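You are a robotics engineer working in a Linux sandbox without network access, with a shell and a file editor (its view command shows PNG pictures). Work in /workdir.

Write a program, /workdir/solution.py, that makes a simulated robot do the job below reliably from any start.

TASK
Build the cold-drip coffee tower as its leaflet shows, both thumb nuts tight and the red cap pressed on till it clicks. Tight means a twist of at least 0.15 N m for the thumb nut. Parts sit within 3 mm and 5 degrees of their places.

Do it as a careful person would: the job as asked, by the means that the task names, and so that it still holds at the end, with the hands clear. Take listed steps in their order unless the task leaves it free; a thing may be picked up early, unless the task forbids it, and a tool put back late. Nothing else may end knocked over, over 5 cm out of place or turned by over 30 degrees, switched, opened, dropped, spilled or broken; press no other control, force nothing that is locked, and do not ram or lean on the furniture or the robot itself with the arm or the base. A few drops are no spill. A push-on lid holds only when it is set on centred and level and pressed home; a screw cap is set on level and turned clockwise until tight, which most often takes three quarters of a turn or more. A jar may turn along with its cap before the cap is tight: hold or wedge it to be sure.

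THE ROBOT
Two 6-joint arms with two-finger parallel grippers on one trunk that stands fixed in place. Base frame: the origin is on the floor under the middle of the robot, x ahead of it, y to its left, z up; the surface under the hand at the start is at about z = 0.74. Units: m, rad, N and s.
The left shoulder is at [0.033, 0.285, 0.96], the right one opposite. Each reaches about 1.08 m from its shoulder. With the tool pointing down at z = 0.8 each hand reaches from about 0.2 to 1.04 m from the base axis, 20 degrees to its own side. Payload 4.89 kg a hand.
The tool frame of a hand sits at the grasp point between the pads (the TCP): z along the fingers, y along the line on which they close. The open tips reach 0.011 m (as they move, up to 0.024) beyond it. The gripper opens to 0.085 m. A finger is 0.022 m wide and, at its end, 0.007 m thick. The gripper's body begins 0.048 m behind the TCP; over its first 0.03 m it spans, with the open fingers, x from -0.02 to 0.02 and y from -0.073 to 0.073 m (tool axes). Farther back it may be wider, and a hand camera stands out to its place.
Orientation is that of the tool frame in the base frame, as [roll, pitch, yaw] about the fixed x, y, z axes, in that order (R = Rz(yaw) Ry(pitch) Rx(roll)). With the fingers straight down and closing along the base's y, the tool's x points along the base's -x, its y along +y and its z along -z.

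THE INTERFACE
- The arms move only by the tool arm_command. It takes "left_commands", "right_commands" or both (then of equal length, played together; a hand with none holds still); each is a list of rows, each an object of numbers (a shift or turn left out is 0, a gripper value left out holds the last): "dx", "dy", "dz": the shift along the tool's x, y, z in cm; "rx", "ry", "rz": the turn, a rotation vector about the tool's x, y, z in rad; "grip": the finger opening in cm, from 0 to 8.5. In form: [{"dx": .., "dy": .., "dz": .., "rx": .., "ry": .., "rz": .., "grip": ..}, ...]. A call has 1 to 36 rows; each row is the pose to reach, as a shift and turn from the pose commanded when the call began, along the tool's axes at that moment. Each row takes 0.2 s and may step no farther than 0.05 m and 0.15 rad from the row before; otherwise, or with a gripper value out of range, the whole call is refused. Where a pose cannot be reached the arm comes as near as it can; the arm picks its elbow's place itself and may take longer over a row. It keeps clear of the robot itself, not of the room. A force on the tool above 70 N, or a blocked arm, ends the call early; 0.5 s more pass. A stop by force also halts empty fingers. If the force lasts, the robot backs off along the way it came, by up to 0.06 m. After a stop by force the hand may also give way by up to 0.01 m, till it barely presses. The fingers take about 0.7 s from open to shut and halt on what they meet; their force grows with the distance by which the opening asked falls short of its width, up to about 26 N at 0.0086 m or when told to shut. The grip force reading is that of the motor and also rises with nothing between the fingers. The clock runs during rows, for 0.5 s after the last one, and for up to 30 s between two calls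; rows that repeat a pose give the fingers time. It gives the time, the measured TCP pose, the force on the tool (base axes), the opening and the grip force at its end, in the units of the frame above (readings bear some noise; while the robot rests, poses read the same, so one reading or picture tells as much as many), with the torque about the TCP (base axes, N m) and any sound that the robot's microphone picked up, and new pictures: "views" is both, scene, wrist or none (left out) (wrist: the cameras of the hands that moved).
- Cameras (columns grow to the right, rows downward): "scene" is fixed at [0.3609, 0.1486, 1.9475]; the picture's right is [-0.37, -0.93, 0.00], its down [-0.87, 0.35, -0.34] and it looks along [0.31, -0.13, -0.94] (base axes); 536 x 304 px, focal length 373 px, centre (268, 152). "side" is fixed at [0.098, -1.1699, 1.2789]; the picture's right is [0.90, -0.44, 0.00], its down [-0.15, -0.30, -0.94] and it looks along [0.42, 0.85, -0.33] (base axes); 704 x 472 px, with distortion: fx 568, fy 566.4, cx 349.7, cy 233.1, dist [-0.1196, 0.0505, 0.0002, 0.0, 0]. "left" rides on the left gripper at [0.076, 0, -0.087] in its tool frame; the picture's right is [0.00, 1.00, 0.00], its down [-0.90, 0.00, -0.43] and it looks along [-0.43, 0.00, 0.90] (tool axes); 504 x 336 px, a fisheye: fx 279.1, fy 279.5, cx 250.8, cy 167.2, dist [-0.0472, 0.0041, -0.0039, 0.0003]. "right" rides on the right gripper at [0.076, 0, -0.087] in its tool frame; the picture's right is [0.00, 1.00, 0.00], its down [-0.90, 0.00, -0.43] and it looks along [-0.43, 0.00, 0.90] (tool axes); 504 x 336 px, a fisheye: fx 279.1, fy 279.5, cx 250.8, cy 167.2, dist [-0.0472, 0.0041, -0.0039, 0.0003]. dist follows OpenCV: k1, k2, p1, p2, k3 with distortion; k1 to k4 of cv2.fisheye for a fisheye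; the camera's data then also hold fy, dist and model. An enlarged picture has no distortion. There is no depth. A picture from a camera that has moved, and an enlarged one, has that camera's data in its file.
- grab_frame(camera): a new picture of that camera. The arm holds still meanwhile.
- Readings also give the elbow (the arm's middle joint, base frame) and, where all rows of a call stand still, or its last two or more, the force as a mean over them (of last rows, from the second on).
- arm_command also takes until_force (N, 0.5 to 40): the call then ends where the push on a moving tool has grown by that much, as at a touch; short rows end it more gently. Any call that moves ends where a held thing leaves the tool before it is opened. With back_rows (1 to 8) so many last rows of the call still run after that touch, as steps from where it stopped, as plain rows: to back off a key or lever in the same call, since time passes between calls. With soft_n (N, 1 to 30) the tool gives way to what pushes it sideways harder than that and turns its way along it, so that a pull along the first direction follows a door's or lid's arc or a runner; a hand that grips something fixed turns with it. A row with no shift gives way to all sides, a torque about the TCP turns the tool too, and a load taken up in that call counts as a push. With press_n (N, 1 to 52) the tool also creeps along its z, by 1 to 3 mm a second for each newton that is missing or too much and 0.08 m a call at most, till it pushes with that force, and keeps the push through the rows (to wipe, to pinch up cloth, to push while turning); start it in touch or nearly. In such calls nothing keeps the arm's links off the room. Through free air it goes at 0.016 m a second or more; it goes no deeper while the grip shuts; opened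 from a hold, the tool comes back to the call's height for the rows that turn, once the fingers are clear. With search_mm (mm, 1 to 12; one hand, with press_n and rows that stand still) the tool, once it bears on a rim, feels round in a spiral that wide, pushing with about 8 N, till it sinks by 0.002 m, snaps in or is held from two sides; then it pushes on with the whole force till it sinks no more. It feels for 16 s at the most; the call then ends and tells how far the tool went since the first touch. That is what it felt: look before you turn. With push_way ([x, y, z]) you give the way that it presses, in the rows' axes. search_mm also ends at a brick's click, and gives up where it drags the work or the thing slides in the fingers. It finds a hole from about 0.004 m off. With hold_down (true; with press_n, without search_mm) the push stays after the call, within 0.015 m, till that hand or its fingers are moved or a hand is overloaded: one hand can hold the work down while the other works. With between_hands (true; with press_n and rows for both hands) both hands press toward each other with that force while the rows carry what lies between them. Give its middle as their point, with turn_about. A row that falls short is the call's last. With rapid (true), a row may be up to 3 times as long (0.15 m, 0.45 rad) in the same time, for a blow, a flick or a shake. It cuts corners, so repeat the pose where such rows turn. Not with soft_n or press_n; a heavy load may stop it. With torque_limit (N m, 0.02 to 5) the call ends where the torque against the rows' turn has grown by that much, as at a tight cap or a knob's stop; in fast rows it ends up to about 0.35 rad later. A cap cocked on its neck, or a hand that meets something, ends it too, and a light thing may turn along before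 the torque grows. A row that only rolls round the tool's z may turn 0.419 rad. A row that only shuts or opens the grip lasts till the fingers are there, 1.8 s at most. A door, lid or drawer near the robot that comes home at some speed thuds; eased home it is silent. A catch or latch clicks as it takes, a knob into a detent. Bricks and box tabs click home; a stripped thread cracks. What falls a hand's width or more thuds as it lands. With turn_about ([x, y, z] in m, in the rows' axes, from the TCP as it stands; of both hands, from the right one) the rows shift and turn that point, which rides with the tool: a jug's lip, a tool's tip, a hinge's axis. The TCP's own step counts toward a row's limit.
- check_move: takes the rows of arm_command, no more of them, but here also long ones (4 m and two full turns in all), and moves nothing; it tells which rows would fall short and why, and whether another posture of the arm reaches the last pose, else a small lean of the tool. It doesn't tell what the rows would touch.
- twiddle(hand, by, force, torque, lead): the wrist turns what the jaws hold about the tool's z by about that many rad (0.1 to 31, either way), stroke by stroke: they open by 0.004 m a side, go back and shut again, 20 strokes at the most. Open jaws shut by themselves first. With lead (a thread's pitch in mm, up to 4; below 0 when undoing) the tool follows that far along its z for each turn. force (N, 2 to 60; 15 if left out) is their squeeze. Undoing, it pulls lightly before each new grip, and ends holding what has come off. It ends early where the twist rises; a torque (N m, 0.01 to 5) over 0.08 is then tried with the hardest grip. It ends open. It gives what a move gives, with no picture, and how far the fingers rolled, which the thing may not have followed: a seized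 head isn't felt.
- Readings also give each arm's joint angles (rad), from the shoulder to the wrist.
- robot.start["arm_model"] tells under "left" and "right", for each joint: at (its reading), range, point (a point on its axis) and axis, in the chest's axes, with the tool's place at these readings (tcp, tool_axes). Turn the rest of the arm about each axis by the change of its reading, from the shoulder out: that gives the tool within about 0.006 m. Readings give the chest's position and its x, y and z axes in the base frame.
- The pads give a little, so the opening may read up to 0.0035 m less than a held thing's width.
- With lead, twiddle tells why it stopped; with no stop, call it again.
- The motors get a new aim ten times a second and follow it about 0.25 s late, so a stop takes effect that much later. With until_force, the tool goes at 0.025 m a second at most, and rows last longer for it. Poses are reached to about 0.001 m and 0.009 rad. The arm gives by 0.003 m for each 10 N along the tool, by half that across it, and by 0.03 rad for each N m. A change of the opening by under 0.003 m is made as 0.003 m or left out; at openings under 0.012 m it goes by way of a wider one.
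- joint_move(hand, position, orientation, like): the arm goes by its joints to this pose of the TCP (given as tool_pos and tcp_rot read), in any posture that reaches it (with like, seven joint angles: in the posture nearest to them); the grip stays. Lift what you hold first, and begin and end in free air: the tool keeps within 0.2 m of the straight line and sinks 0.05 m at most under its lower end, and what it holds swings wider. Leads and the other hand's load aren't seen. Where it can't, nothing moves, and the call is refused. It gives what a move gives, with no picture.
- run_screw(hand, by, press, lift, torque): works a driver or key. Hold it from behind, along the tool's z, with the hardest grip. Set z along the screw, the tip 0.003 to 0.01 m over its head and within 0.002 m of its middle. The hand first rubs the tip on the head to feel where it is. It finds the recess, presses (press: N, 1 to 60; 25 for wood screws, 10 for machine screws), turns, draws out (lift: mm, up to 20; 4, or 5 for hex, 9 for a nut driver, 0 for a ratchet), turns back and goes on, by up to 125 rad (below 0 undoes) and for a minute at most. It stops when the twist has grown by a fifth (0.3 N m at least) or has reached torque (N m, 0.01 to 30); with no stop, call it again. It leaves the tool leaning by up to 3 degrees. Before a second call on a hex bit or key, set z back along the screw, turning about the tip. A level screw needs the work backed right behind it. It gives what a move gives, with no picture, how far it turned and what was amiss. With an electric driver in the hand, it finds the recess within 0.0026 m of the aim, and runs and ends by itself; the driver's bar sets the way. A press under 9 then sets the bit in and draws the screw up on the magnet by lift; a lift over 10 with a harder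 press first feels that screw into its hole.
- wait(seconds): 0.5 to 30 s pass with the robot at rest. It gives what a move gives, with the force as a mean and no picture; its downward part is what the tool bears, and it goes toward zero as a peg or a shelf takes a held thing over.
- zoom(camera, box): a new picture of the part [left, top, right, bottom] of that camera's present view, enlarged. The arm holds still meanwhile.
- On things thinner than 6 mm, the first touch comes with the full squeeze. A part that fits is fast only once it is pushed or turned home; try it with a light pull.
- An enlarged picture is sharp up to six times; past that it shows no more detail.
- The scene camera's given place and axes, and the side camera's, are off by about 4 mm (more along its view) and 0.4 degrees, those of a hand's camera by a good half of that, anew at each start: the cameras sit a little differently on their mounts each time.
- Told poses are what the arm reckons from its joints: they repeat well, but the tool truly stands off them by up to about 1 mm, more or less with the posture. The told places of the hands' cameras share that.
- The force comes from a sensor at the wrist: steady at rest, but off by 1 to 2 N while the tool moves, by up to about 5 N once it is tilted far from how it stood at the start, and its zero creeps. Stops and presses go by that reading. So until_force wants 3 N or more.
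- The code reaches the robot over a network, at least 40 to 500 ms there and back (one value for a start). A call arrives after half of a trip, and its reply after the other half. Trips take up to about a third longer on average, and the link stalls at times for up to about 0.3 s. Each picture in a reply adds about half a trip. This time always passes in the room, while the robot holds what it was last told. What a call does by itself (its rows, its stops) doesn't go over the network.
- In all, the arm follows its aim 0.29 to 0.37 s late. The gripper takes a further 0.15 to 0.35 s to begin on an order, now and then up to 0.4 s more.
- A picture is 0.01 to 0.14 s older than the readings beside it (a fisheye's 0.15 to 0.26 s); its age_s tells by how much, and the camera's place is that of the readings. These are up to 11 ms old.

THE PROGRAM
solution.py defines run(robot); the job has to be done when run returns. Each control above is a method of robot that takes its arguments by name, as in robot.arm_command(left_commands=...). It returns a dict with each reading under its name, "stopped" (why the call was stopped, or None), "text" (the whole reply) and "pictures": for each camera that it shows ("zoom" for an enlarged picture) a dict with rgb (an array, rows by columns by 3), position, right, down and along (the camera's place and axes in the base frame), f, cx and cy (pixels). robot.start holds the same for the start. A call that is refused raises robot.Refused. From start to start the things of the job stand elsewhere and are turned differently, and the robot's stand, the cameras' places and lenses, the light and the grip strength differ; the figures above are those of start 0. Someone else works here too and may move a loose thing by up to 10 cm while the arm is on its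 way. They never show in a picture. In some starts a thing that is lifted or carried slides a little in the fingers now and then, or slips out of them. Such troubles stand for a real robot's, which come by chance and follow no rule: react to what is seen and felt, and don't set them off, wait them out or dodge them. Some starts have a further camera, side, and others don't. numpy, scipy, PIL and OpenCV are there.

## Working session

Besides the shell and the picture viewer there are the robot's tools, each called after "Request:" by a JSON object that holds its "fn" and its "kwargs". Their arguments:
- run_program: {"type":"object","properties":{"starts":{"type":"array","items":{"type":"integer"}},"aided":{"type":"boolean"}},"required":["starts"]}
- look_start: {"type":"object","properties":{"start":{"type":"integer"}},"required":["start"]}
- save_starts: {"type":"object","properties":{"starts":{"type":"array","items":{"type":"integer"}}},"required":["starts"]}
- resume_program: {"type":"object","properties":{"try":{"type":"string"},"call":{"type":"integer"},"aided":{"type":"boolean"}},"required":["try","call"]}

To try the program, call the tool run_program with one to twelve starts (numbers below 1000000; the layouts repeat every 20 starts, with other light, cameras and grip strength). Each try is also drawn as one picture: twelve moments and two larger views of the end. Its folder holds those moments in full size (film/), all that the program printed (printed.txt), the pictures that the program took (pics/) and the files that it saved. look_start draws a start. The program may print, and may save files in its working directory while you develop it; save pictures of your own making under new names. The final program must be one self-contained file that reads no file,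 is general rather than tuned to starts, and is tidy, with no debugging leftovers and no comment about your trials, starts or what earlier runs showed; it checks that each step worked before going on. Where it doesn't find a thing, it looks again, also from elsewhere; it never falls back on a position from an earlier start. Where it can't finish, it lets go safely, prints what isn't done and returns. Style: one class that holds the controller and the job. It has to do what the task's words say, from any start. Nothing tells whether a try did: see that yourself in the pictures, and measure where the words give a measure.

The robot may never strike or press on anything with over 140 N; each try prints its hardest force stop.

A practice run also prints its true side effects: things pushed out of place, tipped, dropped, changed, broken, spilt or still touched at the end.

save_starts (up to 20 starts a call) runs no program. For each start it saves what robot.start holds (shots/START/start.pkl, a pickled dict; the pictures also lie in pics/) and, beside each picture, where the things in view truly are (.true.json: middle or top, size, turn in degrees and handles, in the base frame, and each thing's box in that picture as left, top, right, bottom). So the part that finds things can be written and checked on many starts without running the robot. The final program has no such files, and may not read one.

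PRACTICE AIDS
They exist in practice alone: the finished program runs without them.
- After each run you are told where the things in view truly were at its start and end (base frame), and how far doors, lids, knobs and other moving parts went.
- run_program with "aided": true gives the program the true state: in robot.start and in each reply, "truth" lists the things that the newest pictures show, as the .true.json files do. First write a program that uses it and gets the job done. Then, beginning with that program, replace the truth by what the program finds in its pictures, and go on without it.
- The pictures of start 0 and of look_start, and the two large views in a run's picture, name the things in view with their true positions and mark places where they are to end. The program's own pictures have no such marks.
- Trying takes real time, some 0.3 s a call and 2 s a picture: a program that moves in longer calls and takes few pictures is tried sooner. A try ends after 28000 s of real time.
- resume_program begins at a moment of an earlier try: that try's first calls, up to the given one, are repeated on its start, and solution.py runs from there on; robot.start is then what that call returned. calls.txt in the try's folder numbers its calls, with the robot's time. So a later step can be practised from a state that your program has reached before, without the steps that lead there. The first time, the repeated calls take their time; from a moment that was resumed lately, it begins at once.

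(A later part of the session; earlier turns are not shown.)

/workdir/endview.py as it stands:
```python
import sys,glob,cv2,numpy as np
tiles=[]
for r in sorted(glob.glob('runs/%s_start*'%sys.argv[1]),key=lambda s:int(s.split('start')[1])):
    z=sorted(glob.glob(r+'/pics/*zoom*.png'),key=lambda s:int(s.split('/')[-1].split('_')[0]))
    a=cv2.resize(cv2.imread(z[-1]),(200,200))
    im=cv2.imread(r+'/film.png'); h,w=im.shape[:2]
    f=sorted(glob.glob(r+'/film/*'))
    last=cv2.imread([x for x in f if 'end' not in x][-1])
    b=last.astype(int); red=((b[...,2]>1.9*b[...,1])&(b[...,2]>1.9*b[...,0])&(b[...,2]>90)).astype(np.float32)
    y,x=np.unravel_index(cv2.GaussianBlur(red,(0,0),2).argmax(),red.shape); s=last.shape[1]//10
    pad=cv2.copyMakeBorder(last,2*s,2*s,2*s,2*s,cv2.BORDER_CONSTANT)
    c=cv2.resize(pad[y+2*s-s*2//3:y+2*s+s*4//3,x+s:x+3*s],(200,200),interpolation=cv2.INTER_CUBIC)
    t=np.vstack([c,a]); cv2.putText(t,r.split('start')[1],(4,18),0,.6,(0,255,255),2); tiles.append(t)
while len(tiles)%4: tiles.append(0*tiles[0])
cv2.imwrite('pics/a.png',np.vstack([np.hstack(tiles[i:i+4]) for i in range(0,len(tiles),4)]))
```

Request:
{"fn": "run_program", "kwargs": {"starts": [101,102,103,104,105,106,107,108]}}

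```text
start 101: the program ran to its end; ended at 1141 s after 524 calls; force stops 0; side effects: none; picture: runs/040_start101/film.png
truly, at the start (base frame, m): drip tower base middle [0.663, -0.007, 0.763], turned -106.0 degrees; small carafe middle [0.775, 0.387, 0.784], turned -90.0 degrees; drip collar middle [0.56, 0.245, 0.753], turned -90.0 degrees; lower post middle [0.792, -0.238, 0.815], turned -91.0 degrees; upper post middle [0.79, -0.358, 0.805], turned -91.0 degrees; lower post middle [0.791, -0.298, 0.815], turned -91.0 degrees; upper post middle [0.789, -0.418, 0.805], turned -91.0 degrees; dark shelf middle [0.715, -0.423, 0.759], turned 85.0 degrees; pale shelf middle [0.618, -0.32, 0.758], turned -91.0 degrees; amber grounds glass middle [0.778, 0.285, 0.788], turned -90.0 degrees; stone filter middle [0.672, 0.363, 0.773], turned 44.0 degrees; drip spreader middle [0.585, 0.357, 0.754], turned 51.0 degrees; blue water glass middle [0.647, 0.252, 0.795], turned -127.0 degrees; drip valve middle [0.725, 0.22, 0.809], turned -90.0 degrees; tank lid middle [0.606, 0.472, 0.752], turned 142.0 degrees; thumb nut middle [0.556, -0.207, 0.752], turned 27.0 degrees
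truly, at the end (base frame, m): drip tower base middle [0.663, -0.007, 0.763], turned -106.0 degrees; small carafe middle [0.663, -0.007, 0.802], turned -135.0 degrees; drip collar middle [0.663, -0.008, 0.843], turned -120.0 degrees; lower post middle [0.683, 0.064, 0.833], turned 164.0 degrees; upper post middle [0.643, -0.078, 0.943], turned -107.0 degrees; lower post middle [0.643, -0.078, 0.833], turned -17.0 degrees; upper post middle [0.683, 0.064, 0.943], turned -17.0 degrees; dark shelf middle [0.663, -0.007, 0.876], turned -106.0 degrees; pale shelf middle [0.663, -0.007, 0.988], turned 75.0 degrees; amber grounds glass middle [0.664, -0.008, 0.904], turned -121.0 degrees; stone filter middle [0.665, -0.008, 0.915], turned 13.0 degrees; drip spreader middle [0.664, -0.008, 0.951], turned 5.0 degrees; blue water glass middle [0.663, -0.007, 1.023], turned -157.0 degrees; drip valve middle [0.663, -0.007, 1.035], turned -1.0 degrees; tank lid middle [0.663, -0.007, 1.076], turned 155.0 degrees; thumb nut middle [0.683, 0.064, 1.002], turned -20.0 degrees
The tower is built, both nuts are tight and the cap has clicked.

start 102: the program ran to its end; ended at 1327 s after 535 calls; force stops 0; side effects: none; picture: runs/040_start102/film.png
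truly, at the start (base frame, m): drip tower base middle [0.63, 0.096, 0.763], turned -90.0 degrees; small carafe middle [0.762, 0.511, 0.784], turned -57.0 degrees; drip collar middle [0.56, 0.345, 0.753], turned -90.0 degrees; lower post middle [0.79, -0.13, 0.815], turned -90.0 degrees; upper post middle [0.79, -0.25, 0.805], turned -90.0 degrees; lower post middle [0.79, -0.19, 0.815], turned -90.0 degrees; upper post middle [0.79, -0.31, 0.805], turned -90.0 degrees; dark shelf middle [0.71, -0.215, 0.758], turned -90.0 degrees; pale shelf middle [0.618, -0.215, 0.758], turned -90.0 degrees; amber grounds glass middle [0.778, 0.385, 0.788], turned -90.0 degrees; stone filter middle [0.675, 0.487, 0.773], turned -90.0 degrees; drip spreader middle [0.569, 0.507, 0.754], turned 128.0 degrees; blue water glass middle [0.68, 0.397, 0.795], turned -90.0 degrees; drip valve middle [0.725, 0.32, 0.809], turned -90.0 degrees; tank lid middle [0.585, 0.415, 0.753], turned -90.0 degrees; thumb nut middle [0.536, -0.124, 0.752], turned -44.0 degrees
truly, at the end (base frame, m): drip tower base middle [0.63, 0.096, 0.763], turned -90.0 degrees; small carafe middle [0.631, 0.096, 0.802], turned -87.0 degrees; drip collar middle [0.63, 0.095, 0.843], turned -137.0 degrees; lower post middle [0.63, 0.17, 0.833], turned 179.0 degrees; upper post middle [0.63, 0.17, 0.943], turned -2.0 degrees; lower post middle [0.63, 0.022, 0.833], turned 178.0 degrees; upper post middle [0.63, 0.021, 0.943], turned -93.0 degrees; dark shelf middle [0.63, 0.096, 0.876], turned -90.0 degrees; pale shelf middle [0.63, 0.096, 0.988], turned -90.0 degrees; amber grounds glass middle [0.63, 0.097, 0.904], turned -119.0 degrees; stone filter middle [0.631, 0.097, 0.915], turned -120.0 degrees;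 drip spreader middle [0.63, 0.098, 0.951], turned 84.0 degrees; blue water glass middle [0.631, 0.095, 1.023], turned -119.0 degrees; drip valve middle [0.63, 0.095, 1.035], turned -104.0 degrees; tank lid middle [0.63, 0.095, 1.076], turned -120.0 degrees; thumb nut middle [0.63, 0.021, 1.002], turned -48.0 degrees
The tower is built, both nuts are tight and the cap has clicked.

start 103: the program ran to its end; ended at 1257 s after 586 calls; force stops 0; side effects: none; picture: runs/040_start103/film.png
truly, at the start (base frame, m): drip tower base middle [0.779, 0.003, 0.763], turned -85.0 degrees; small carafe middle [0.892, 0.391, 0.784], turned -96.0 degrees; drip collar middle [0.697, 0.26, 0.753], turned -90.0 degrees; lower post middle [0.89, -0.23, 0.815], turned -90.0 degrees; upper post middle [0.89, -0.35, 0.805], turned -90.0 degrees; lower post middle [0.89, -0.29, 0.815], turned -90.0 degrees; upper post middle [0.89, -0.41, 0.805], turned -90.0 degrees; dark shelf middle [0.81, -0.315, 0.758], turned -90.0 degrees; pale shelf middle [0.718, -0.315, 0.758], turned -90.0 degrees; amber grounds glass middle [0.94, 0.272, 0.788], turned -73.0 degrees; stone filter middle [0.797, 0.435, 0.773], turned -47.0 degrees; drip spreader middle [0.713, 0.402, 0.754], turned -90.0 degrees; blue water glass middle [0.817, 0.311, 0.795], turned -90.0 degrees; drip valve middle [0.862, 0.234, 0.809], turned -90.0 degrees; tank lid middle [0.722, 0.33, 0.753], turned -90.0 degrees; thumb nut middle [0.634, -0.23, 0.752], turned 28.0 degrees
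truly, at the end (base frame, m): drip tower base middle [0.717, 0.005, 0.763], turned -80.0 degrees; small carafe middle [0.718, 0.006, 0.802], turned -117.0 degrees; drip collar middle [0.718, 0.006, 0.843], turned -141.0 degrees; lower post middle [0.73, -0.068, 0.833], turned -81.0 degrees; upper post middle [0.729, -0.068, 0.943], turned -81.0 degrees; lower post middle [0.705, 0.077, 0.833], turned 10.0 degrees; upper post middle [0.705, 0.077, 0.943], turned 100.0 degrees; dark shelf middle [0.718, 0.004, 0.876], turned -81.0 degrees; pale shelf middle [0.717, 0.005, 0.988], turned 99.0 degrees; amber grounds glass middle [0.717, 0.004, 0.904], turned -169.0 degrees; stone filter middle [0.717, 0.004, 0.915], turned -68.0 degrees; drip spreader middle [0.716, 0.004, 0.951], turned -170.0 degrees; blue water glass middle [0.717, 0.004, 1.023], turned -51.0 degrees; drip valve middle [0.717, 0.003, 1.035], turned -36.0 degrees; tank lid middle [0.717, 0.004, 1.076], turned -36.0 degrees; thumb nut middle [0.705, 0.077, 1.002], turned -21.0 degrees
lower post: it slipped out of the fingers
The tower is built, both nuts are tight and the cap has clicked.

start 104: the program ran to its end; ended at 1384 s after 575 calls; force stops 0; side effects: none; picture: runs/040_start104/film.png
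truly, at the start (base frame, m): drip tower base middle [0.803, 0.131, 0.763], turned -111.0 degrees; small carafe middle [0.875, 0.487, 0.784], turned -90.0 degrees; drip collar middle [0.66, 0.345, 0.753], turned -90.0 degrees; lower post middle [0.89, -0.13, 0.815], turned -90.0 degrees; upper post middle [0.89, -0.25, 0.805], turned -90.0 degrees; lower post middle [0.89, -0.19, 0.815], turned -90.0 degrees; upper post middle [0.89, -0.31, 0.805], turned -90.0 degrees; dark shelf middle [0.81, -0.356, 0.758], turned -103.0 degrees; pale shelf middle [0.718, -0.215, 0.758], turned -90.0 degrees; amber grounds glass middle [0.878, 0.385, 0.788], turned -90.0 degrees; stone filter middle [0.775, 0.487, 0.773], turned -90.0 degrees; drip spreader middle [0.675, 0.487, 0.754], turned -90.0 degrees; blue water glass middle [0.705, 0.568, 0.791], turned -159.0 degrees; drip valve middle [0.825, 0.32, 0.809], turned -90.0 degrees; tank lid middle [0.734, 0.362, 0.753], turned -101.0 degrees; thumb nut middle [0.835, -0.14, 0.752], turned -162.0 degrees
truly, at the end (base frame, m): drip tower base middle [0.692, 0.054, 0.763], turned -110.0 degrees; small carafe middle [0.691, 0.054, 0.802], turned -125.0 degrees; drip collar middle [0.691, 0.054, 0.843], turned -110.0 degrees; lower post middle [0.666, -0.016, 0.833], turned -112.0 degrees; upper post middle [0.666, -0.016, 0.943], turned -112.0 degrees; lower post middle [0.717, 0.123, 0.833], turned -20.0 degrees; upper post middle [0.717, 0.123, 0.943], turned 160.0 degrees; dark shelf middle [0.692, 0.054, 0.876], turned -111.0 degrees; pale shelf middle [0.692, 0.054, 0.988], turned -110.0 degrees; amber grounds glass middle [0.691, 0.053, 0.904], turned -110.0 degrees; stone filter middle [0.691, 0.054, 0.915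], turned -125.0 degrees; drip spreader middle [0.69, 0.054, 0.951], turned -141.0 degrees; blue water glass middle [0.692, 0.053, 1.023], turned 151.0 degrees; drip valve middle [0.692, 0.052, 1.035], turned -50.0 degrees; tank lid middle [0.692, 0.052, 1.076], turned -77.0 degrees; thumb nut middle [0.717, 0.123, 1.002], turned -139.0 degrees
The tower is built, both nuts are tight and the cap has clicked.

start 105: the program ran to its end; ended at 1477 s after 560 calls; force stops 0; side effects: none; picture: runs/040_start105/film.png
truly, at the start (base frame, m): drip tower base middle [0.815, 0.19, 0.763], turned -55.0 degrees; small carafe middle [0.872, 0.545, 0.784], turned -88.0 degrees; drip collar middle [0.66, 0.397, 0.753], turned -88.0 degrees; lower post middle [0.89, -0.08, 0.815], turned -90.0 degrees; upper post middle [0.89, -0.2, 0.805], turned -90.0 degrees; lower post middle [0.89, -0.14, 0.815], turned -90.0 degrees; upper post middle [0.89, -0.26, 0.805], turned -90.0 degrees; dark shelf middle [0.827, -0.201, 0.758], turned -84.0 degrees; pale shelf middle [0.718, -0.165, 0.758], turned -90.0 degrees; amber grounds glass middle [0.843, 0.621, 0.784], turned -97.0 degrees; stone filter middle [0.751, 0.551, 0.773], turned 28.0 degrees; drip spreader middle [0.672, 0.54, 0.754], turned -88.0 degrees; blue water glass middle [0.757, 0.411, 0.795], turned -86.0 degrees; drip valve middle [0.826, 0.377, 0.809], turned -88.0 degrees; tank lid middle [0.684, 0.468, 0.753], turned -88.0 degrees; thumb nut middle [0.648, -0.085, 0.752], turned -90.0 degrees
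truly, at the end (base frame, m): drip tower base middle [0.702, 0.102, 0.763], turned -62.0 degrees; small carafe middle [0.701, 0.102, 0.802], turned -91.0 degrees; drip collar middle [0.701, 0.102, 0.843], turned -137.0 degrees; lower post middle [0.737, 0.037, 0.833], turned 27.0 degrees; upper post middle [0.737, 0.037, 0.943], turned -153.0 degrees; lower post middle [0.668, 0.168, 0.833], turned 117.0 degrees; upper post middle [0.668, 0.168, 0.943], turned -63.0 degrees; dark shelf middle [0.703, 0.102, 0.876], turned 117.0 degrees; pale shelf middle [0.703, 0.102, 0.988], turned 119.0 degrees; amber grounds glass middle [0.703, 0.103, 0.904], turned -144.0 degrees; stone filter middle [0.703, 0.103, 0.915], turned -3.0 degrees; drip spreader middle [0.703, 0.103, 0.951], turned -165.0 degrees; blue water glass middle [0.703, 0.102, 1.023], turned -118.0 degrees; drip valve middle [0.703, 0.101, 1.035], turned 149.0 degrees; tank lid middle [0.703, 0.101, 1.076], turned -105.0 degrees; thumb nut middle [0.668, 0.168, 1.002], turned 20.0 degrees
The tower is built, both nuts are tight and the cap has clicked.

start 106: the program ran to its end; ended at 1383 s after 588 calls; force stops 0; side effects: none; picture: runs/040_start106/film.png
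truly, at the start (base frame, m): drip tower base middle [0.737, 0.075, 0.763], turned -87.0 degrees; small carafe middle [0.816, 0.492, 0.784], turned 15.0 degrees; drip collar middle [0.605, 0.321, 0.753], turned -86.0 degrees; lower post middle [0.84, -0.18, 0.815], turned -90.0 degrees; upper post middle [0.84, -0.3, 0.805], turned -90.0 degrees; lower post middle [0.84, -0.24, 0.815], turned -90.0 degrees; upper post middle [0.84, -0.36, 0.805], turned -90.0 degrees; dark shelf middle [0.621, -0.231, 0.759], turned 176.0 degrees; pale shelf middle [0.876, -0.423, 0.753], turned 2.0 degrees; amber grounds glass middle [0.82, 0.376, 0.788], turned -86.0 degrees; stone filter middle [0.737, 0.457, 0.773], turned -101.0 degrees; drip spreader middle [0.599, 0.491, 0.754], turned -63.0 degrees; blue water glass middle [0.721, 0.381, 0.795], turned -86.0 degrees; drip valve middle [0.772, 0.308, 0.809], turned -86.0 degrees; tank lid middle [0.625, 0.393, 0.753], turned -86.0 degrees; thumb nut middle [0.574, -0.153, 0.752], turned -125.0 degrees
truly, at the end (base frame, m): drip tower base middle [0.685, 0.056, 0.763], turned -87.0 degrees; small carafe middle [0.685, 0.057, 0.802], turned -27.0 degrees; drip collar middle [0.685, 0.057, 0.843], turned 167.0 degrees; lower post middle [0.681, 0.13, 0.833], turned -177.0 degrees; upper post middle [0.689, -0.018, 0.943], turned -88.0 degrees; lower post middle [0.689, -0.018, 0.833], turned -179.0 degrees; upper post middle [0.68, 0.13, 0.943], turned -177.0 degrees; dark shelf middle [0.685, 0.056, 0.876], turned -87.0 degrees; pale shelf middle [0.685, 0.057, 0.988], turned 93.0 degrees; amber grounds glass middle [0.685, 0.056, 0.904], turned -113.0 degrees; stone filter middle [0.685, 0.057, 0.915], turned -157.0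 degrees; drip spreader middle [0.684, 0.057, 0.951], turned -89.0 degrees; blue water glass middle [0.686, 0.057, 1.023], turned -128.0 degrees; drip valve middle [0.686, 0.057, 1.035], turned 9.0 degrees; tank lid middle [0.686, 0.057, 1.076], turned -98.0 degrees; thumb nut middle [0.68, 0.13, 1.002], turned 148.0 degrees
collar: it is not where it was seen
The tower is built, both nuts are tight and the cap has clicked.

start 107: the program ran to its end; ended at 1388 s after 611 calls; force stops 0; side effects: none; picture: runs/040_start107/film.png
truly, at the start (base frame, m): drip tower base middle [0.606, 0.023, 0.763], turned -102.0 degrees; small carafe middle [0.699, 0.451, 0.784], turned -99.0 degrees; drip collar middle [0.51, 0.295, 0.753], turned -90.0 degrees; lower post middle [0.74, -0.18, 0.815], turned -90.0 degrees; upper post middle [0.74, -0.3, 0.805], turned -90.0 degrees; lower post middle [0.74, -0.24, 0.815], turned -90.0 degrees; upper post middle [0.74, -0.36, 0.805], turned -90.0 degrees; dark shelf middle [0.68, -0.447, 0.746], turned 7.0 degrees; pale shelf middle [0.568, -0.265, 0.758], turned -90.0 degrees; amber grounds glass middle [0.763, 0.358, 0.788], turned -6.0 degrees; stone filter middle [0.625, 0.437, 0.773], turned -90.0 degrees; drip spreader middle [0.494, 0.47, 0.755], turned -23.0 degrees; blue water glass middle [0.67, 0.359, 0.795], turned 69.0 degrees; drip valve middle [0.675, 0.27, 0.809], turned -90.0 degrees; tank lid middle [0.535, 0.365, 0.753], turned -90.0 degrees; thumb nut middle [0.498, -0.185, 0.752], turned -90.0 degrees
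truly, at the end (base frame, m): drip tower base middle [0.606, 0.023, 0.763], turned -102.0 degrees; small carafe middle [0.607, 0.023, 0.802], turned -143.0 degrees; drip collar middle [0.607, 0.023, 0.843], turned -148.0 degrees; lower post middle [0.621, 0.095, 0.833], turned 168.0 degrees; upper post middle [0.592, -0.05, 0.943], turned -103.0 degrees; lower post middle [0.592, -0.05, 0.833], turned 167.0 degrees; upper post middle [0.621, 0.095, 0.943], turned -13.0 degrees; dark shelf middle [0.606, 0.022, 0.876], turned 78.0 degrees; pale shelf middle [0.607, 0.023, 0.988], turned -101.0 degrees; amber grounds glass middle [0.605, 0.022, 0.904], turned -36.0 degrees; stone filter middle [0.605, 0.021, 0.915], turned -147.0 degrees; drip spreader middle [0.606, 0.022, 0.951], turned -82.0 degrees; blue water glass middle [0.607, 0.022, 1.023], turned 47.0 degrees; drip valve middle [0.607, 0.022, 1.035], turned -72.0 degrees; tank lid middle [0.607, 0.022, 1.076], turned -131.0 degrees; thumb nut middle [0.621, 0.095, 1.002], turned -99.0 degrees
filter: it slipped out of the fingers
nut: it slipped out of the fingers
The tower is built, both nuts are tight and the cap has clicked.

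start 108: the program ran to its end; ended at 1230 s after 532 calls; force stops 0; side effects: none; picture: runs/040_start108/film.png
truly, at the start (base frame, m): drip tower base middle [0.665, 0.098, 0.763], turned -56.0 degrees; small carafe middle [0.786, 0.446, 0.784], turned -176.0 degrees; drip collar middle [0.56, 0.345, 0.753], turned -90.0 degrees; lower post middle [0.79, -0.13, 0.815], turned -90.0 degrees; upper post middle [0.79, -0.25, 0.805], turned -90.0 degrees; lower post middle [0.79, -0.19, 0.815], turned -90.0 degrees; upper post middle [0.79, -0.31, 0.805], turned -90.0 degrees; dark shelf middle [0.71, -0.215, 0.758], turned -90.0 degrees; pale shelf middle [0.637, -0.21, 0.758], turned 88.0 degrees; amber grounds glass middle [0.811, 0.35, 0.788], turned -165.0 degrees; stone filter middle [0.675, 0.487, 0.773], turned -90.0 degrees; drip spreader middle [0.575, 0.573, 0.753], turned 3.0 degrees; blue water glass middle [0.658, 0.574, 0.791], turned -66.0 degrees; drip valve middle [0.725, 0.32, 0.809], turned -90.0 degrees; tank lid middle [0.553, 0.467, 0.753], turned 21.0 degrees; thumb nut middle [0.548, -0.135, 0.752], turned -90.0 degrees
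truly, at the end (base frame, m): drip tower base middle [0.665, 0.098, 0.763], turned -56.0 degrees; small carafe middle [0.664, 0.098, 0.802], turned 157.0 degrees; drip collar middle [0.665, 0.097, 0.843], turned -102.0 degrees; lower post middle [0.624, 0.159, 0.833], turned -147.0 degrees; upper post middle [0.624, 0.159, 0.943], turned -58.0 degrees; lower post middle [0.707, 0.036, 0.833], turned -147.0 degrees; upper post middle [0.707, 0.036, 0.943], turned -148.0 degrees; dark shelf middle [0.665, 0.098, 0.876], turned 123.0 degrees; pale shelf middle [0.665, 0.099, 0.988], turned -56.0 degrees; amber grounds glass middle [0.665, 0.097, 0.904], turned -177.0 degrees; stone filter middle [0.665, 0.098, 0.915], turned -146.0 degrees; drip spreader middle [0.665, 0.097, 0.951], turned -49.0 degrees; blue water glass middle [0.666, 0.099, 1.023], turned -113.0 degrees; drip valve middle [0.666, 0.098, 1.035], turned -57.0 degrees; tank lid middle [0.665, 0.098, 1.076], turned -4.0 degrees; thumb nut middle [0.707, 0.036, 1.002], turned -157.0 degrees
The tower is built, both nuts are tight and the cap has clicked.
```

```bash
cd /workdir && python endview.py 040 && for s in 101 102 103 104 105 106 107 108; do echo "== $s"; cat runs/040_start$s/printed.txt | tail -8; done
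```

```text
== 101
The tower is built, both nuts are tight and the cap has clicked.
== 102
The tower is built, both nuts are tight and the cap has clicked.
== 103
lower post: it slipped out of the fingers
The tower is built, both nuts are tight and the cap has clicked.
== 104
The tower is built, both nuts are tight and the cap has clicked.
== 105
The tower is built, both nuts are tight and the cap has clicked.
== 106
collar: it is not where it was seen
The tower is built, both nuts are tight and the cap has clicked.
== 107
filter: it slipped out of the fingers
nut: it slipped out of the fingers
The tower is built, both nuts are tight and the cap has clicked.
== 108
The tower is built, both nuts are tight and the cap has clicked.
```

View /workdir/pics/a.png

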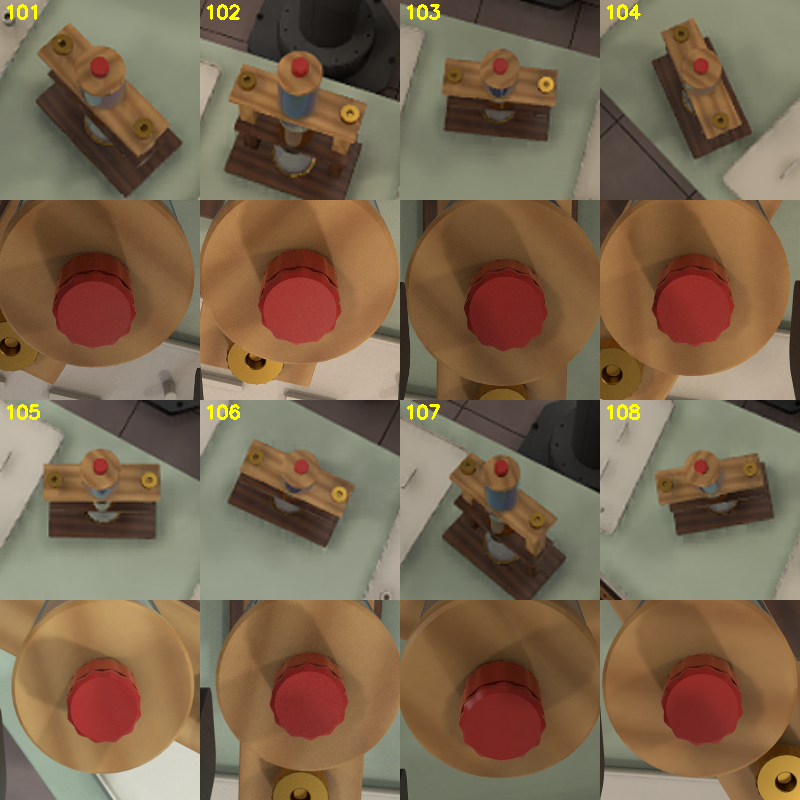

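View /workdir/runs/040_start105/film.png

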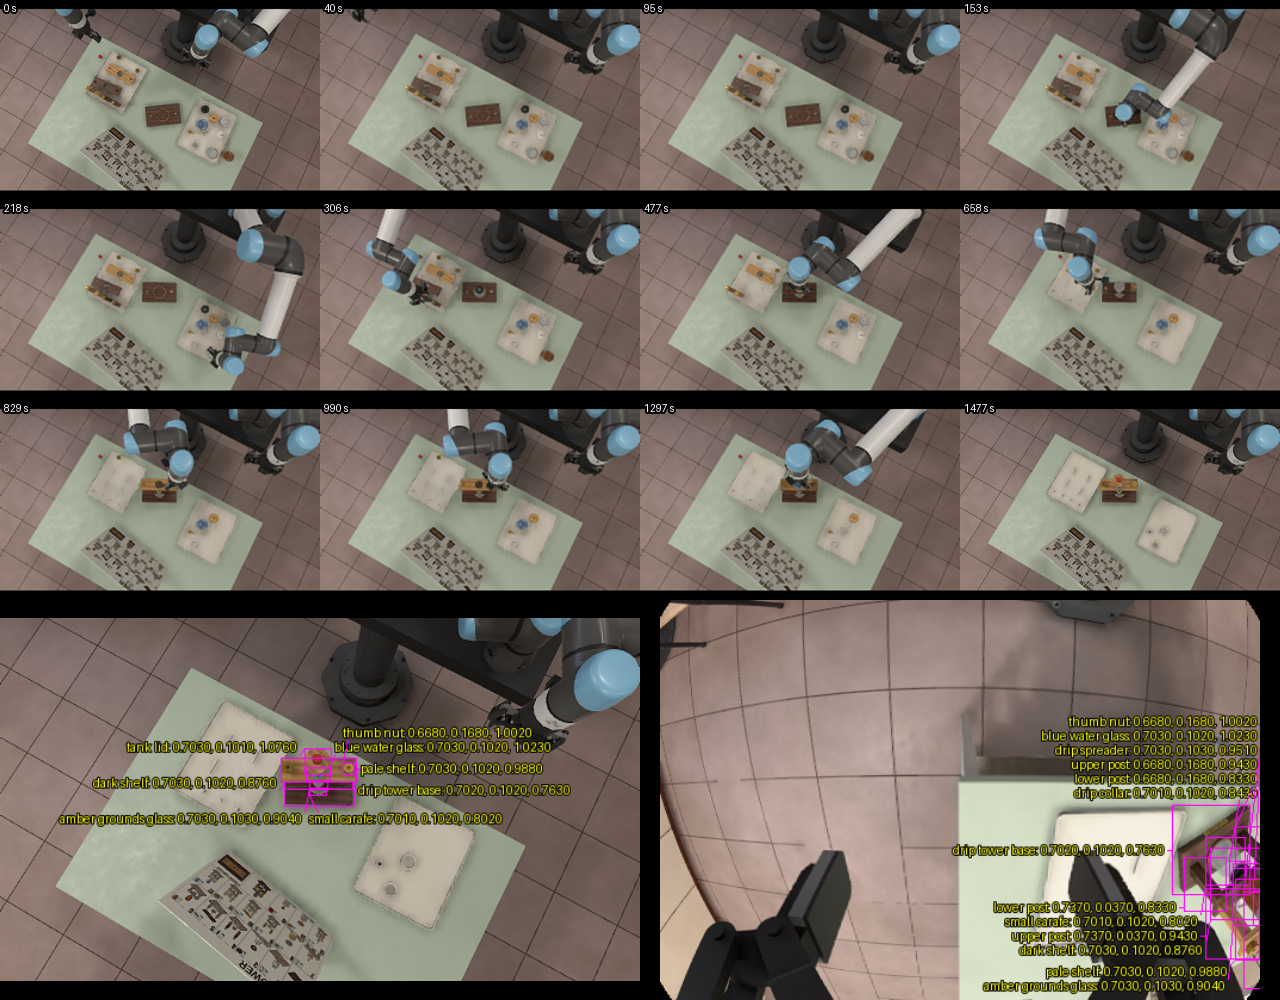

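```bash
cd /workdir && ls runs/040_start105 runs/040_start105/film; for s in 101 102 103 104 105 106 107 108; do f=runs/040_start$s/calls.txt; echo "== $s twiddles: $(grep -c twiddle $f) snap: $(grep -ci 'snap\|click' $f) thud: $(grep -ci thud $f) rose: $(grep -ci 'rose' $f)"; done; tail -15 runs/040_start105/calls.txt | cut -c1-220; grep -n "open(\|pickle\|truth\|import " solution.py; grep -n "#" solution.py | head -60
```

```text
runs/040_start105:
calls.txt
film
film.png
pics
printed.txt
solution.py

runs/040_start105/film:
00_0s.png
01_40s.png
02_95s.png
03_153s.png
04_218s.png
05_306s.png
06_477s.png
07_658s.png
08_829s.png
09_990s.png
10_1297s.png
11_1477s.png
== 101 twiddles: 6 snap: 0 thud: 0 rose: 0
== 102 twiddles: 6 snap: 0 thud: 0 rose: 0
== 103 twiddles: 7 snap: 0 thud: 0 rose: 0
== 104 twiddles: 6 snap: 0 thud: 0 rose: 0
== 105 twiddles: 6 snap: 0 thud: 0 rose: 0
== 106 twiddles: 7 snap: 0 thud: 0 rose: 0
== 107 twiddles: 6 snap: 0 thud: 0 rose: 0
== 108 twiddles: 6 snap: 0 thud: 0 rose: 0
546 1446.2 s arm_command
547 1447.9 s arm_command
548 1450.8 s arm_command
549 1453.2 s arm_command
550 1454.9 s arm_command
551 1456.6 s arm_command
552 1458.4 s arm_command
553 1460.3 s arm_command
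554 1463.8 s arm_command
555 1465.6 s arm_command
556 1467.5 s arm_command
557 1469.2 s arm_command
558 1469.6 s zoom
559 1475.2 s arm_command
560 1477.0 s arm_command
7:from collections import Counter
8:from functools import lru_cache
9:from itertools import product
10:from types import SimpleNamespace as Record
12:import cv2
13:import numpy as np
14:from scipy import fft, ndimage, optimize
15:from scipy.spatial.transform import Rotation
41:# A piece with one pair only is a line on the surface.
70:# Logarithms of red over green, blue over green and brightness, each against the trays'.
80:# The width between the fingers, and the heights of the fingertips, the preferred one first.
88:# For a thing that has fallen over: its tilt in degrees, and the width and the ends of its handle.
96:# The parts that stand on pegs in the trays.
99:# How far above its seat a part rests before it is screwed or pressed home.
102:# The leaflet: the part, the hand, its place along the base, its foot's height, the steps it sits on.
253:        # With no room on one side, a finger goes into the middle hole.
487:    # ---- The robot ----
597:        # The fingers may be at either opening on the way, and reach lower at the narrower one.
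627:    # ---- Pictures ----
768:    # ---- Finding things ----
1062:            # A small thing shows much the same outline however it lies.
1139:    # ---- Planning ----
1195:            # The valve has no foot to stand on.
1272:    # ---- Handling ----
1317:            # The soft collar looks displaced when it is squeezed; only later changes count.
1414:                # A lightly held part that meets something slides in the fingers instead.
1485:                # Shut fingers undo the nut a little as they wind back for the next stroke.
1564:    # ---- The job ----
```

```bash
cd /workdir && for d in runs/036_start* runs/040_start*; do echo "$d: $(cmp -s $d/solution.py solution.py && echo same) | $(tr '\n' ';' < $d/printed.txt)"; done; sed -n 1470,1641p solution.py
```

```text
runs/036_start100: same | nut: it slipped out of the fingers;nut: it is not where it was seen;The tower is built, both nuts are tight and the cap has clicked.;
runs/036_start93: same | pale shelf: it slipped out of the fingers;The tower is built, both nuts are tight and the cap has clicked.;
runs/036_start94: same | pale shelf: its seat was not where it was expected;nut: it is not where it was seen;The tower is built, both nuts are tight and the cap has clicked.;
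runs/036_start95: same | The tower is built, both nuts are tight and the cap has clicked.;
runs/036_start96: same | The tower is built, both nuts are tight and the cap has clicked.;
runs/036_start97: same | collar: the fingers did not close on it;The tower is built, both nuts are tight and the cap has clicked.;
runs/036_start98: same | The tower is built, both nuts are tight and the cap has clicked.;
runs/036_start99: same | lower post: it slipped out of the fingers;cap: it is not where it was seen;The tower is built, both nuts are tight and the cap has clicked.;
runs/040_start101: same | The tower is built, both nuts are tight and the cap has clicked.;
runs/040_start102: same | The tower is built, both nuts are tight and the cap has clicked.;
runs/040_start103: same | lower post: it slipped out of the fingers;The tower is built, both nuts are tight and the cap has clicked.;
runs/040_start104: same | The tower is built, both nuts are tight and the cap has clicked.;
runs/040_start105: same | The tower is built, both nuts are tight and the cap has clicked.;
runs/040_start106: same | collar: it is not where it was seen;The tower is built, both nuts are tight and the cap has clicked.;
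runs/040_start107: same | filter: it slipped out of the fingers;nut: it slipped out of the fingers;The tower is built, both nuts are tight and the cap has clicked.;
runs/040_start108: same | The tower is built, both nuts are tight and the cap has clicked.;
        centred = hand_pose(self.seat(step)[:3, 3] + [0, 0, 0.007 + fingertip(0.025)], 0)
        if self.load:
            centred[:2, 3], self.load = (self.tool(hand) @ shift(z=fingertip(0.025)))[:2, 3], None
        centred = centred @ turn(z=-arm_state(hand, centred).roll)

        def twiddle(by):
            stopped = self.call('twiddle', hand=hand, by=by, lead=1.25, torque=0.25)['stopped']
            self.move(hand, centred, 0.038)
            return 'torque' in str(stopped) or 'too hard' in str(stopped)

        tight = any(twiddle(14.0) for _ in range(2))
        for _ in range(4):
            if tight:
                if self.twist(hand, step) > -0.05:
                    return
                # Shut fingers undo the nut a little as they wind back for the next stroke.
                self.move(hand, centred)
                self.grip(hand, 0)
            self.clamp(hand, step, centred)
            tight = any(twiddle(6.0) for _ in range(4))
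            if not tight:
                raise RuntimeError('the nut does not get tight')

    def press_cap(self, hand, step):
        """Starts the cap on the stem if the hand holds it, then presses on its top till it clicks."""
        if self.load:
            self.feel(hand, shift(z=-0.012) @ self.tool(hand), 0.002, 12)
            self.release(0.012)
        top = self.tool(hand)
        lowest = [-0.011 * np.clip(top[2, 0] / 0.2, -1, 1), 0, fingertip(0)]
        top[:3, 3] = self.seat(step)[:3, 3] + [0, 0, 0.0172] - top[:3, :3] @ lowest
        self.rise(hand, top[2, 3] + 0.016 - self.tool(hand)[2, 3])
        self.move(hand, shift(z=0.016) @ top)
        self.grip(hand, 0)
        self.feel(hand, shift(z=-0.006) @ top, 0.002)
        for force in (20, 35, 52):
            if not self.clicked:
                self.press(hand, force)
        self.rise(hand, 0.02)
        self.grip(hand, 0.04)
        if not self.clicked:
            raise RuntimeError('it has not clicked')

    def base_shift(self):
        """The least shift of the base that brings the tower's top as far within reach as it can be."""
        base = self.tower[0]
        crowded = widened(self.obstacles(base), 6) > TABLE
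        foot = carried(base.pose, surface('base', 8))
        front = min(foot[:, 0].min(), self.middle[0] - 0.18)
        tops = [('right', 0.074, 0.32), ('right', -0.074, 0.32), ('right', 0, 0.41), ('left', 0, 0.42)]

        def cost(way):
            blocked = np.array([crowded[cells_of(foot + way * t)].sum() for t in (0, 0.5, 1)])
            if blocked.max() > blocked[0] or foot[:, 0].min() + way[0] < front:
                return np.inf
            spares = [arm_state(hand, hand_pose((base.pose @ [x, 0, z, 1])[:3] + way, 0)).spare for hand, x, z in tops]
            return np.linalg.norm(way) + 5 * np.maximum(0.015 - np.array(spares), 0).sum()

        return min(np.array([(-x, y, 0) for x in range(22) for y in range(-14, 15)]) / 100, key=cost)

    def fetch_base(self):
        """Draws the base nearer by its ring if it stands too far away."""
        base, angles = self.tower[0], np.linspace(0, 2 * np.pi, 24, endpoint=False)
        for _ in range(4):
            way = self.base_shift()
            if np.linalg.norm(way) < 0.015:
                return
            hand, maps = 'left' if base.pose[1, 3] > 0 else 'right', self.maps(base)
            rings = np.array([hand_pose([0, 0, 0.022 + fingertip(0.082)], np.arctan2(-way[0], way[1]) + angle)
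                              for angle in angles])
            cost = sum(self.awkwardness(hand, shift(*base.pose[:3, 3] + way * t) @ rings, 0.082, maps, 0.1)
                       for t in (0, 0.5, 1))
            ring = rings[np.argmin(cost + 12 * abs(np.sin(angles)))]
            self.make_way(hand)
            self.travel(hand, shift(*base.pose[:3, 3]) @ ring, 0.082)
            if self.follow_tower([self.look(hand, base)]):
                self.drag(hand, shift(*base.pose[:3, 3]) @ ring, way)
            if not self.follow_tower([self.look(hand, base)]):
                self.find_tower(hand)

    def drag(self, hand, ring, way):
        """Grips the base's ring, with the hand at this pose, and slides the base along the way."""
        self.move(hand, shift(z=0.03) @ ring)
        self.feel(hand, shift(z=-0.006) @ ring, 0.0025)
        if self.tool(hand)[2, 3] < ring[2, 3] + 0.0025:
            self.rise(hand, 0.0025)
            self.grip(hand, 0)
            if self.opening(hand) > 0.07:
                start = self.tool(hand)
                self.feel(hand, shift(*way * (1 + 0.004 / np.linalg.norm(way))) @ start, force=25)
                self.move_tower(shift(*self.tool(hand)[:2, 3] - start[:2, 3]) @ self.tower[0].pose)
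            self.grip(hand, 0.085)
        self.rise(hand, 0.12)

    # ---- The job ----

    def fetch(self, step):
        """Takes a part for this step in its hand, setting it upright or nearer first if need be."""
        for detours in range(4):
            self.search(step)
            plans = [self.plan(step, part, detours) for part in self.loose() if part.kind == step.kind]
            if not plans:
                self.mistakes = []
                raise RuntimeError('it is not to be found')
            plan = min(plans, key=lambda plan: plan.total)
            if plan.total > NEVER:
                self.forget(plan.part)
                raise RuntimeError('it is out of reach')
            self.pick(plan)
            if plan.direct:
                return plan
            self.put_down(step)
        raise RuntimeError('it does not stay upright')

    def mount(self, step):
        """Does one step of the leaflet."""
        if step.kind == 'base':
            return self.take_stock()
        if self.load:
            self.put_down(step)
        if len(self.tower) == 1:
            self.fetch_base()
        seated = Record(kind=step.kind, pose=shift(z=LEAD_INS.get(step.kind, 0)) @ self.seat(step))
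        if step.kind in self.missing() and self.nearness(step.kind, seated.pose[:2, 3]) > 0.98:
            self.examine(seated)
        part = next((part for part in self.loose() if part.kind == step.kind
                     and self.is_in(step, part, LEAD_INS.get(step.kind, 0))), None)
        if part:
            plan = self.best_grip(part, grips(part.kind), self.maps(part), lambda hand, _: 4 * (hand != step.hand))
            self.reach_for(plan)
        else:
            plan = self.fetch(step)
            self.place(step)
        if step.kind == 'nut':
            self.tighten(plan.hand, step)
        elif step.kind == 'cap':
            self.press_cap(plan.hand, step)
        elif self.load:
            self.release()
        self.verify(plan.hand, step, plan.part)
        self.tower[step.number], self.mistakes, self.failed_grips = plan.part, [], []

    def attempt(self, name, action, *arguments):
        """Runs an action and tells whether it went through."""
        try:
            action(*arguments)
            return True
        except Exception as trouble:
            print(f'{name}: {trouble}')
            return False

    def build(self):
        """Builds as much of the tower as can be built, then lets go and clears the hands."""
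        attempts = Counter()
        while self.pending() and attempts[self.pending()[0].number] < 10:
            step = self.pending()[0]
            attempts[step.number] += 1
            self.attempt(step.kind, self.mount, step)
        if self.pending():
            print('Not done:', ', '.join(step.kind for step in self.pending()))
        else:
            print('The tower is built, both nuts are tight and the cap has clicked.')
        for _ in range(3):
            if self.load:
                self.attempt('letting go', self.put_down, self.pending()[0])
        for hand in SIDES:
            if not self.attempt('clearing the hands', self.park, hand):
                self.attempt('clearing the hands', self.rise, hand, 0.05)


def run(robot):
    TowerBuilder(robot).build()
```

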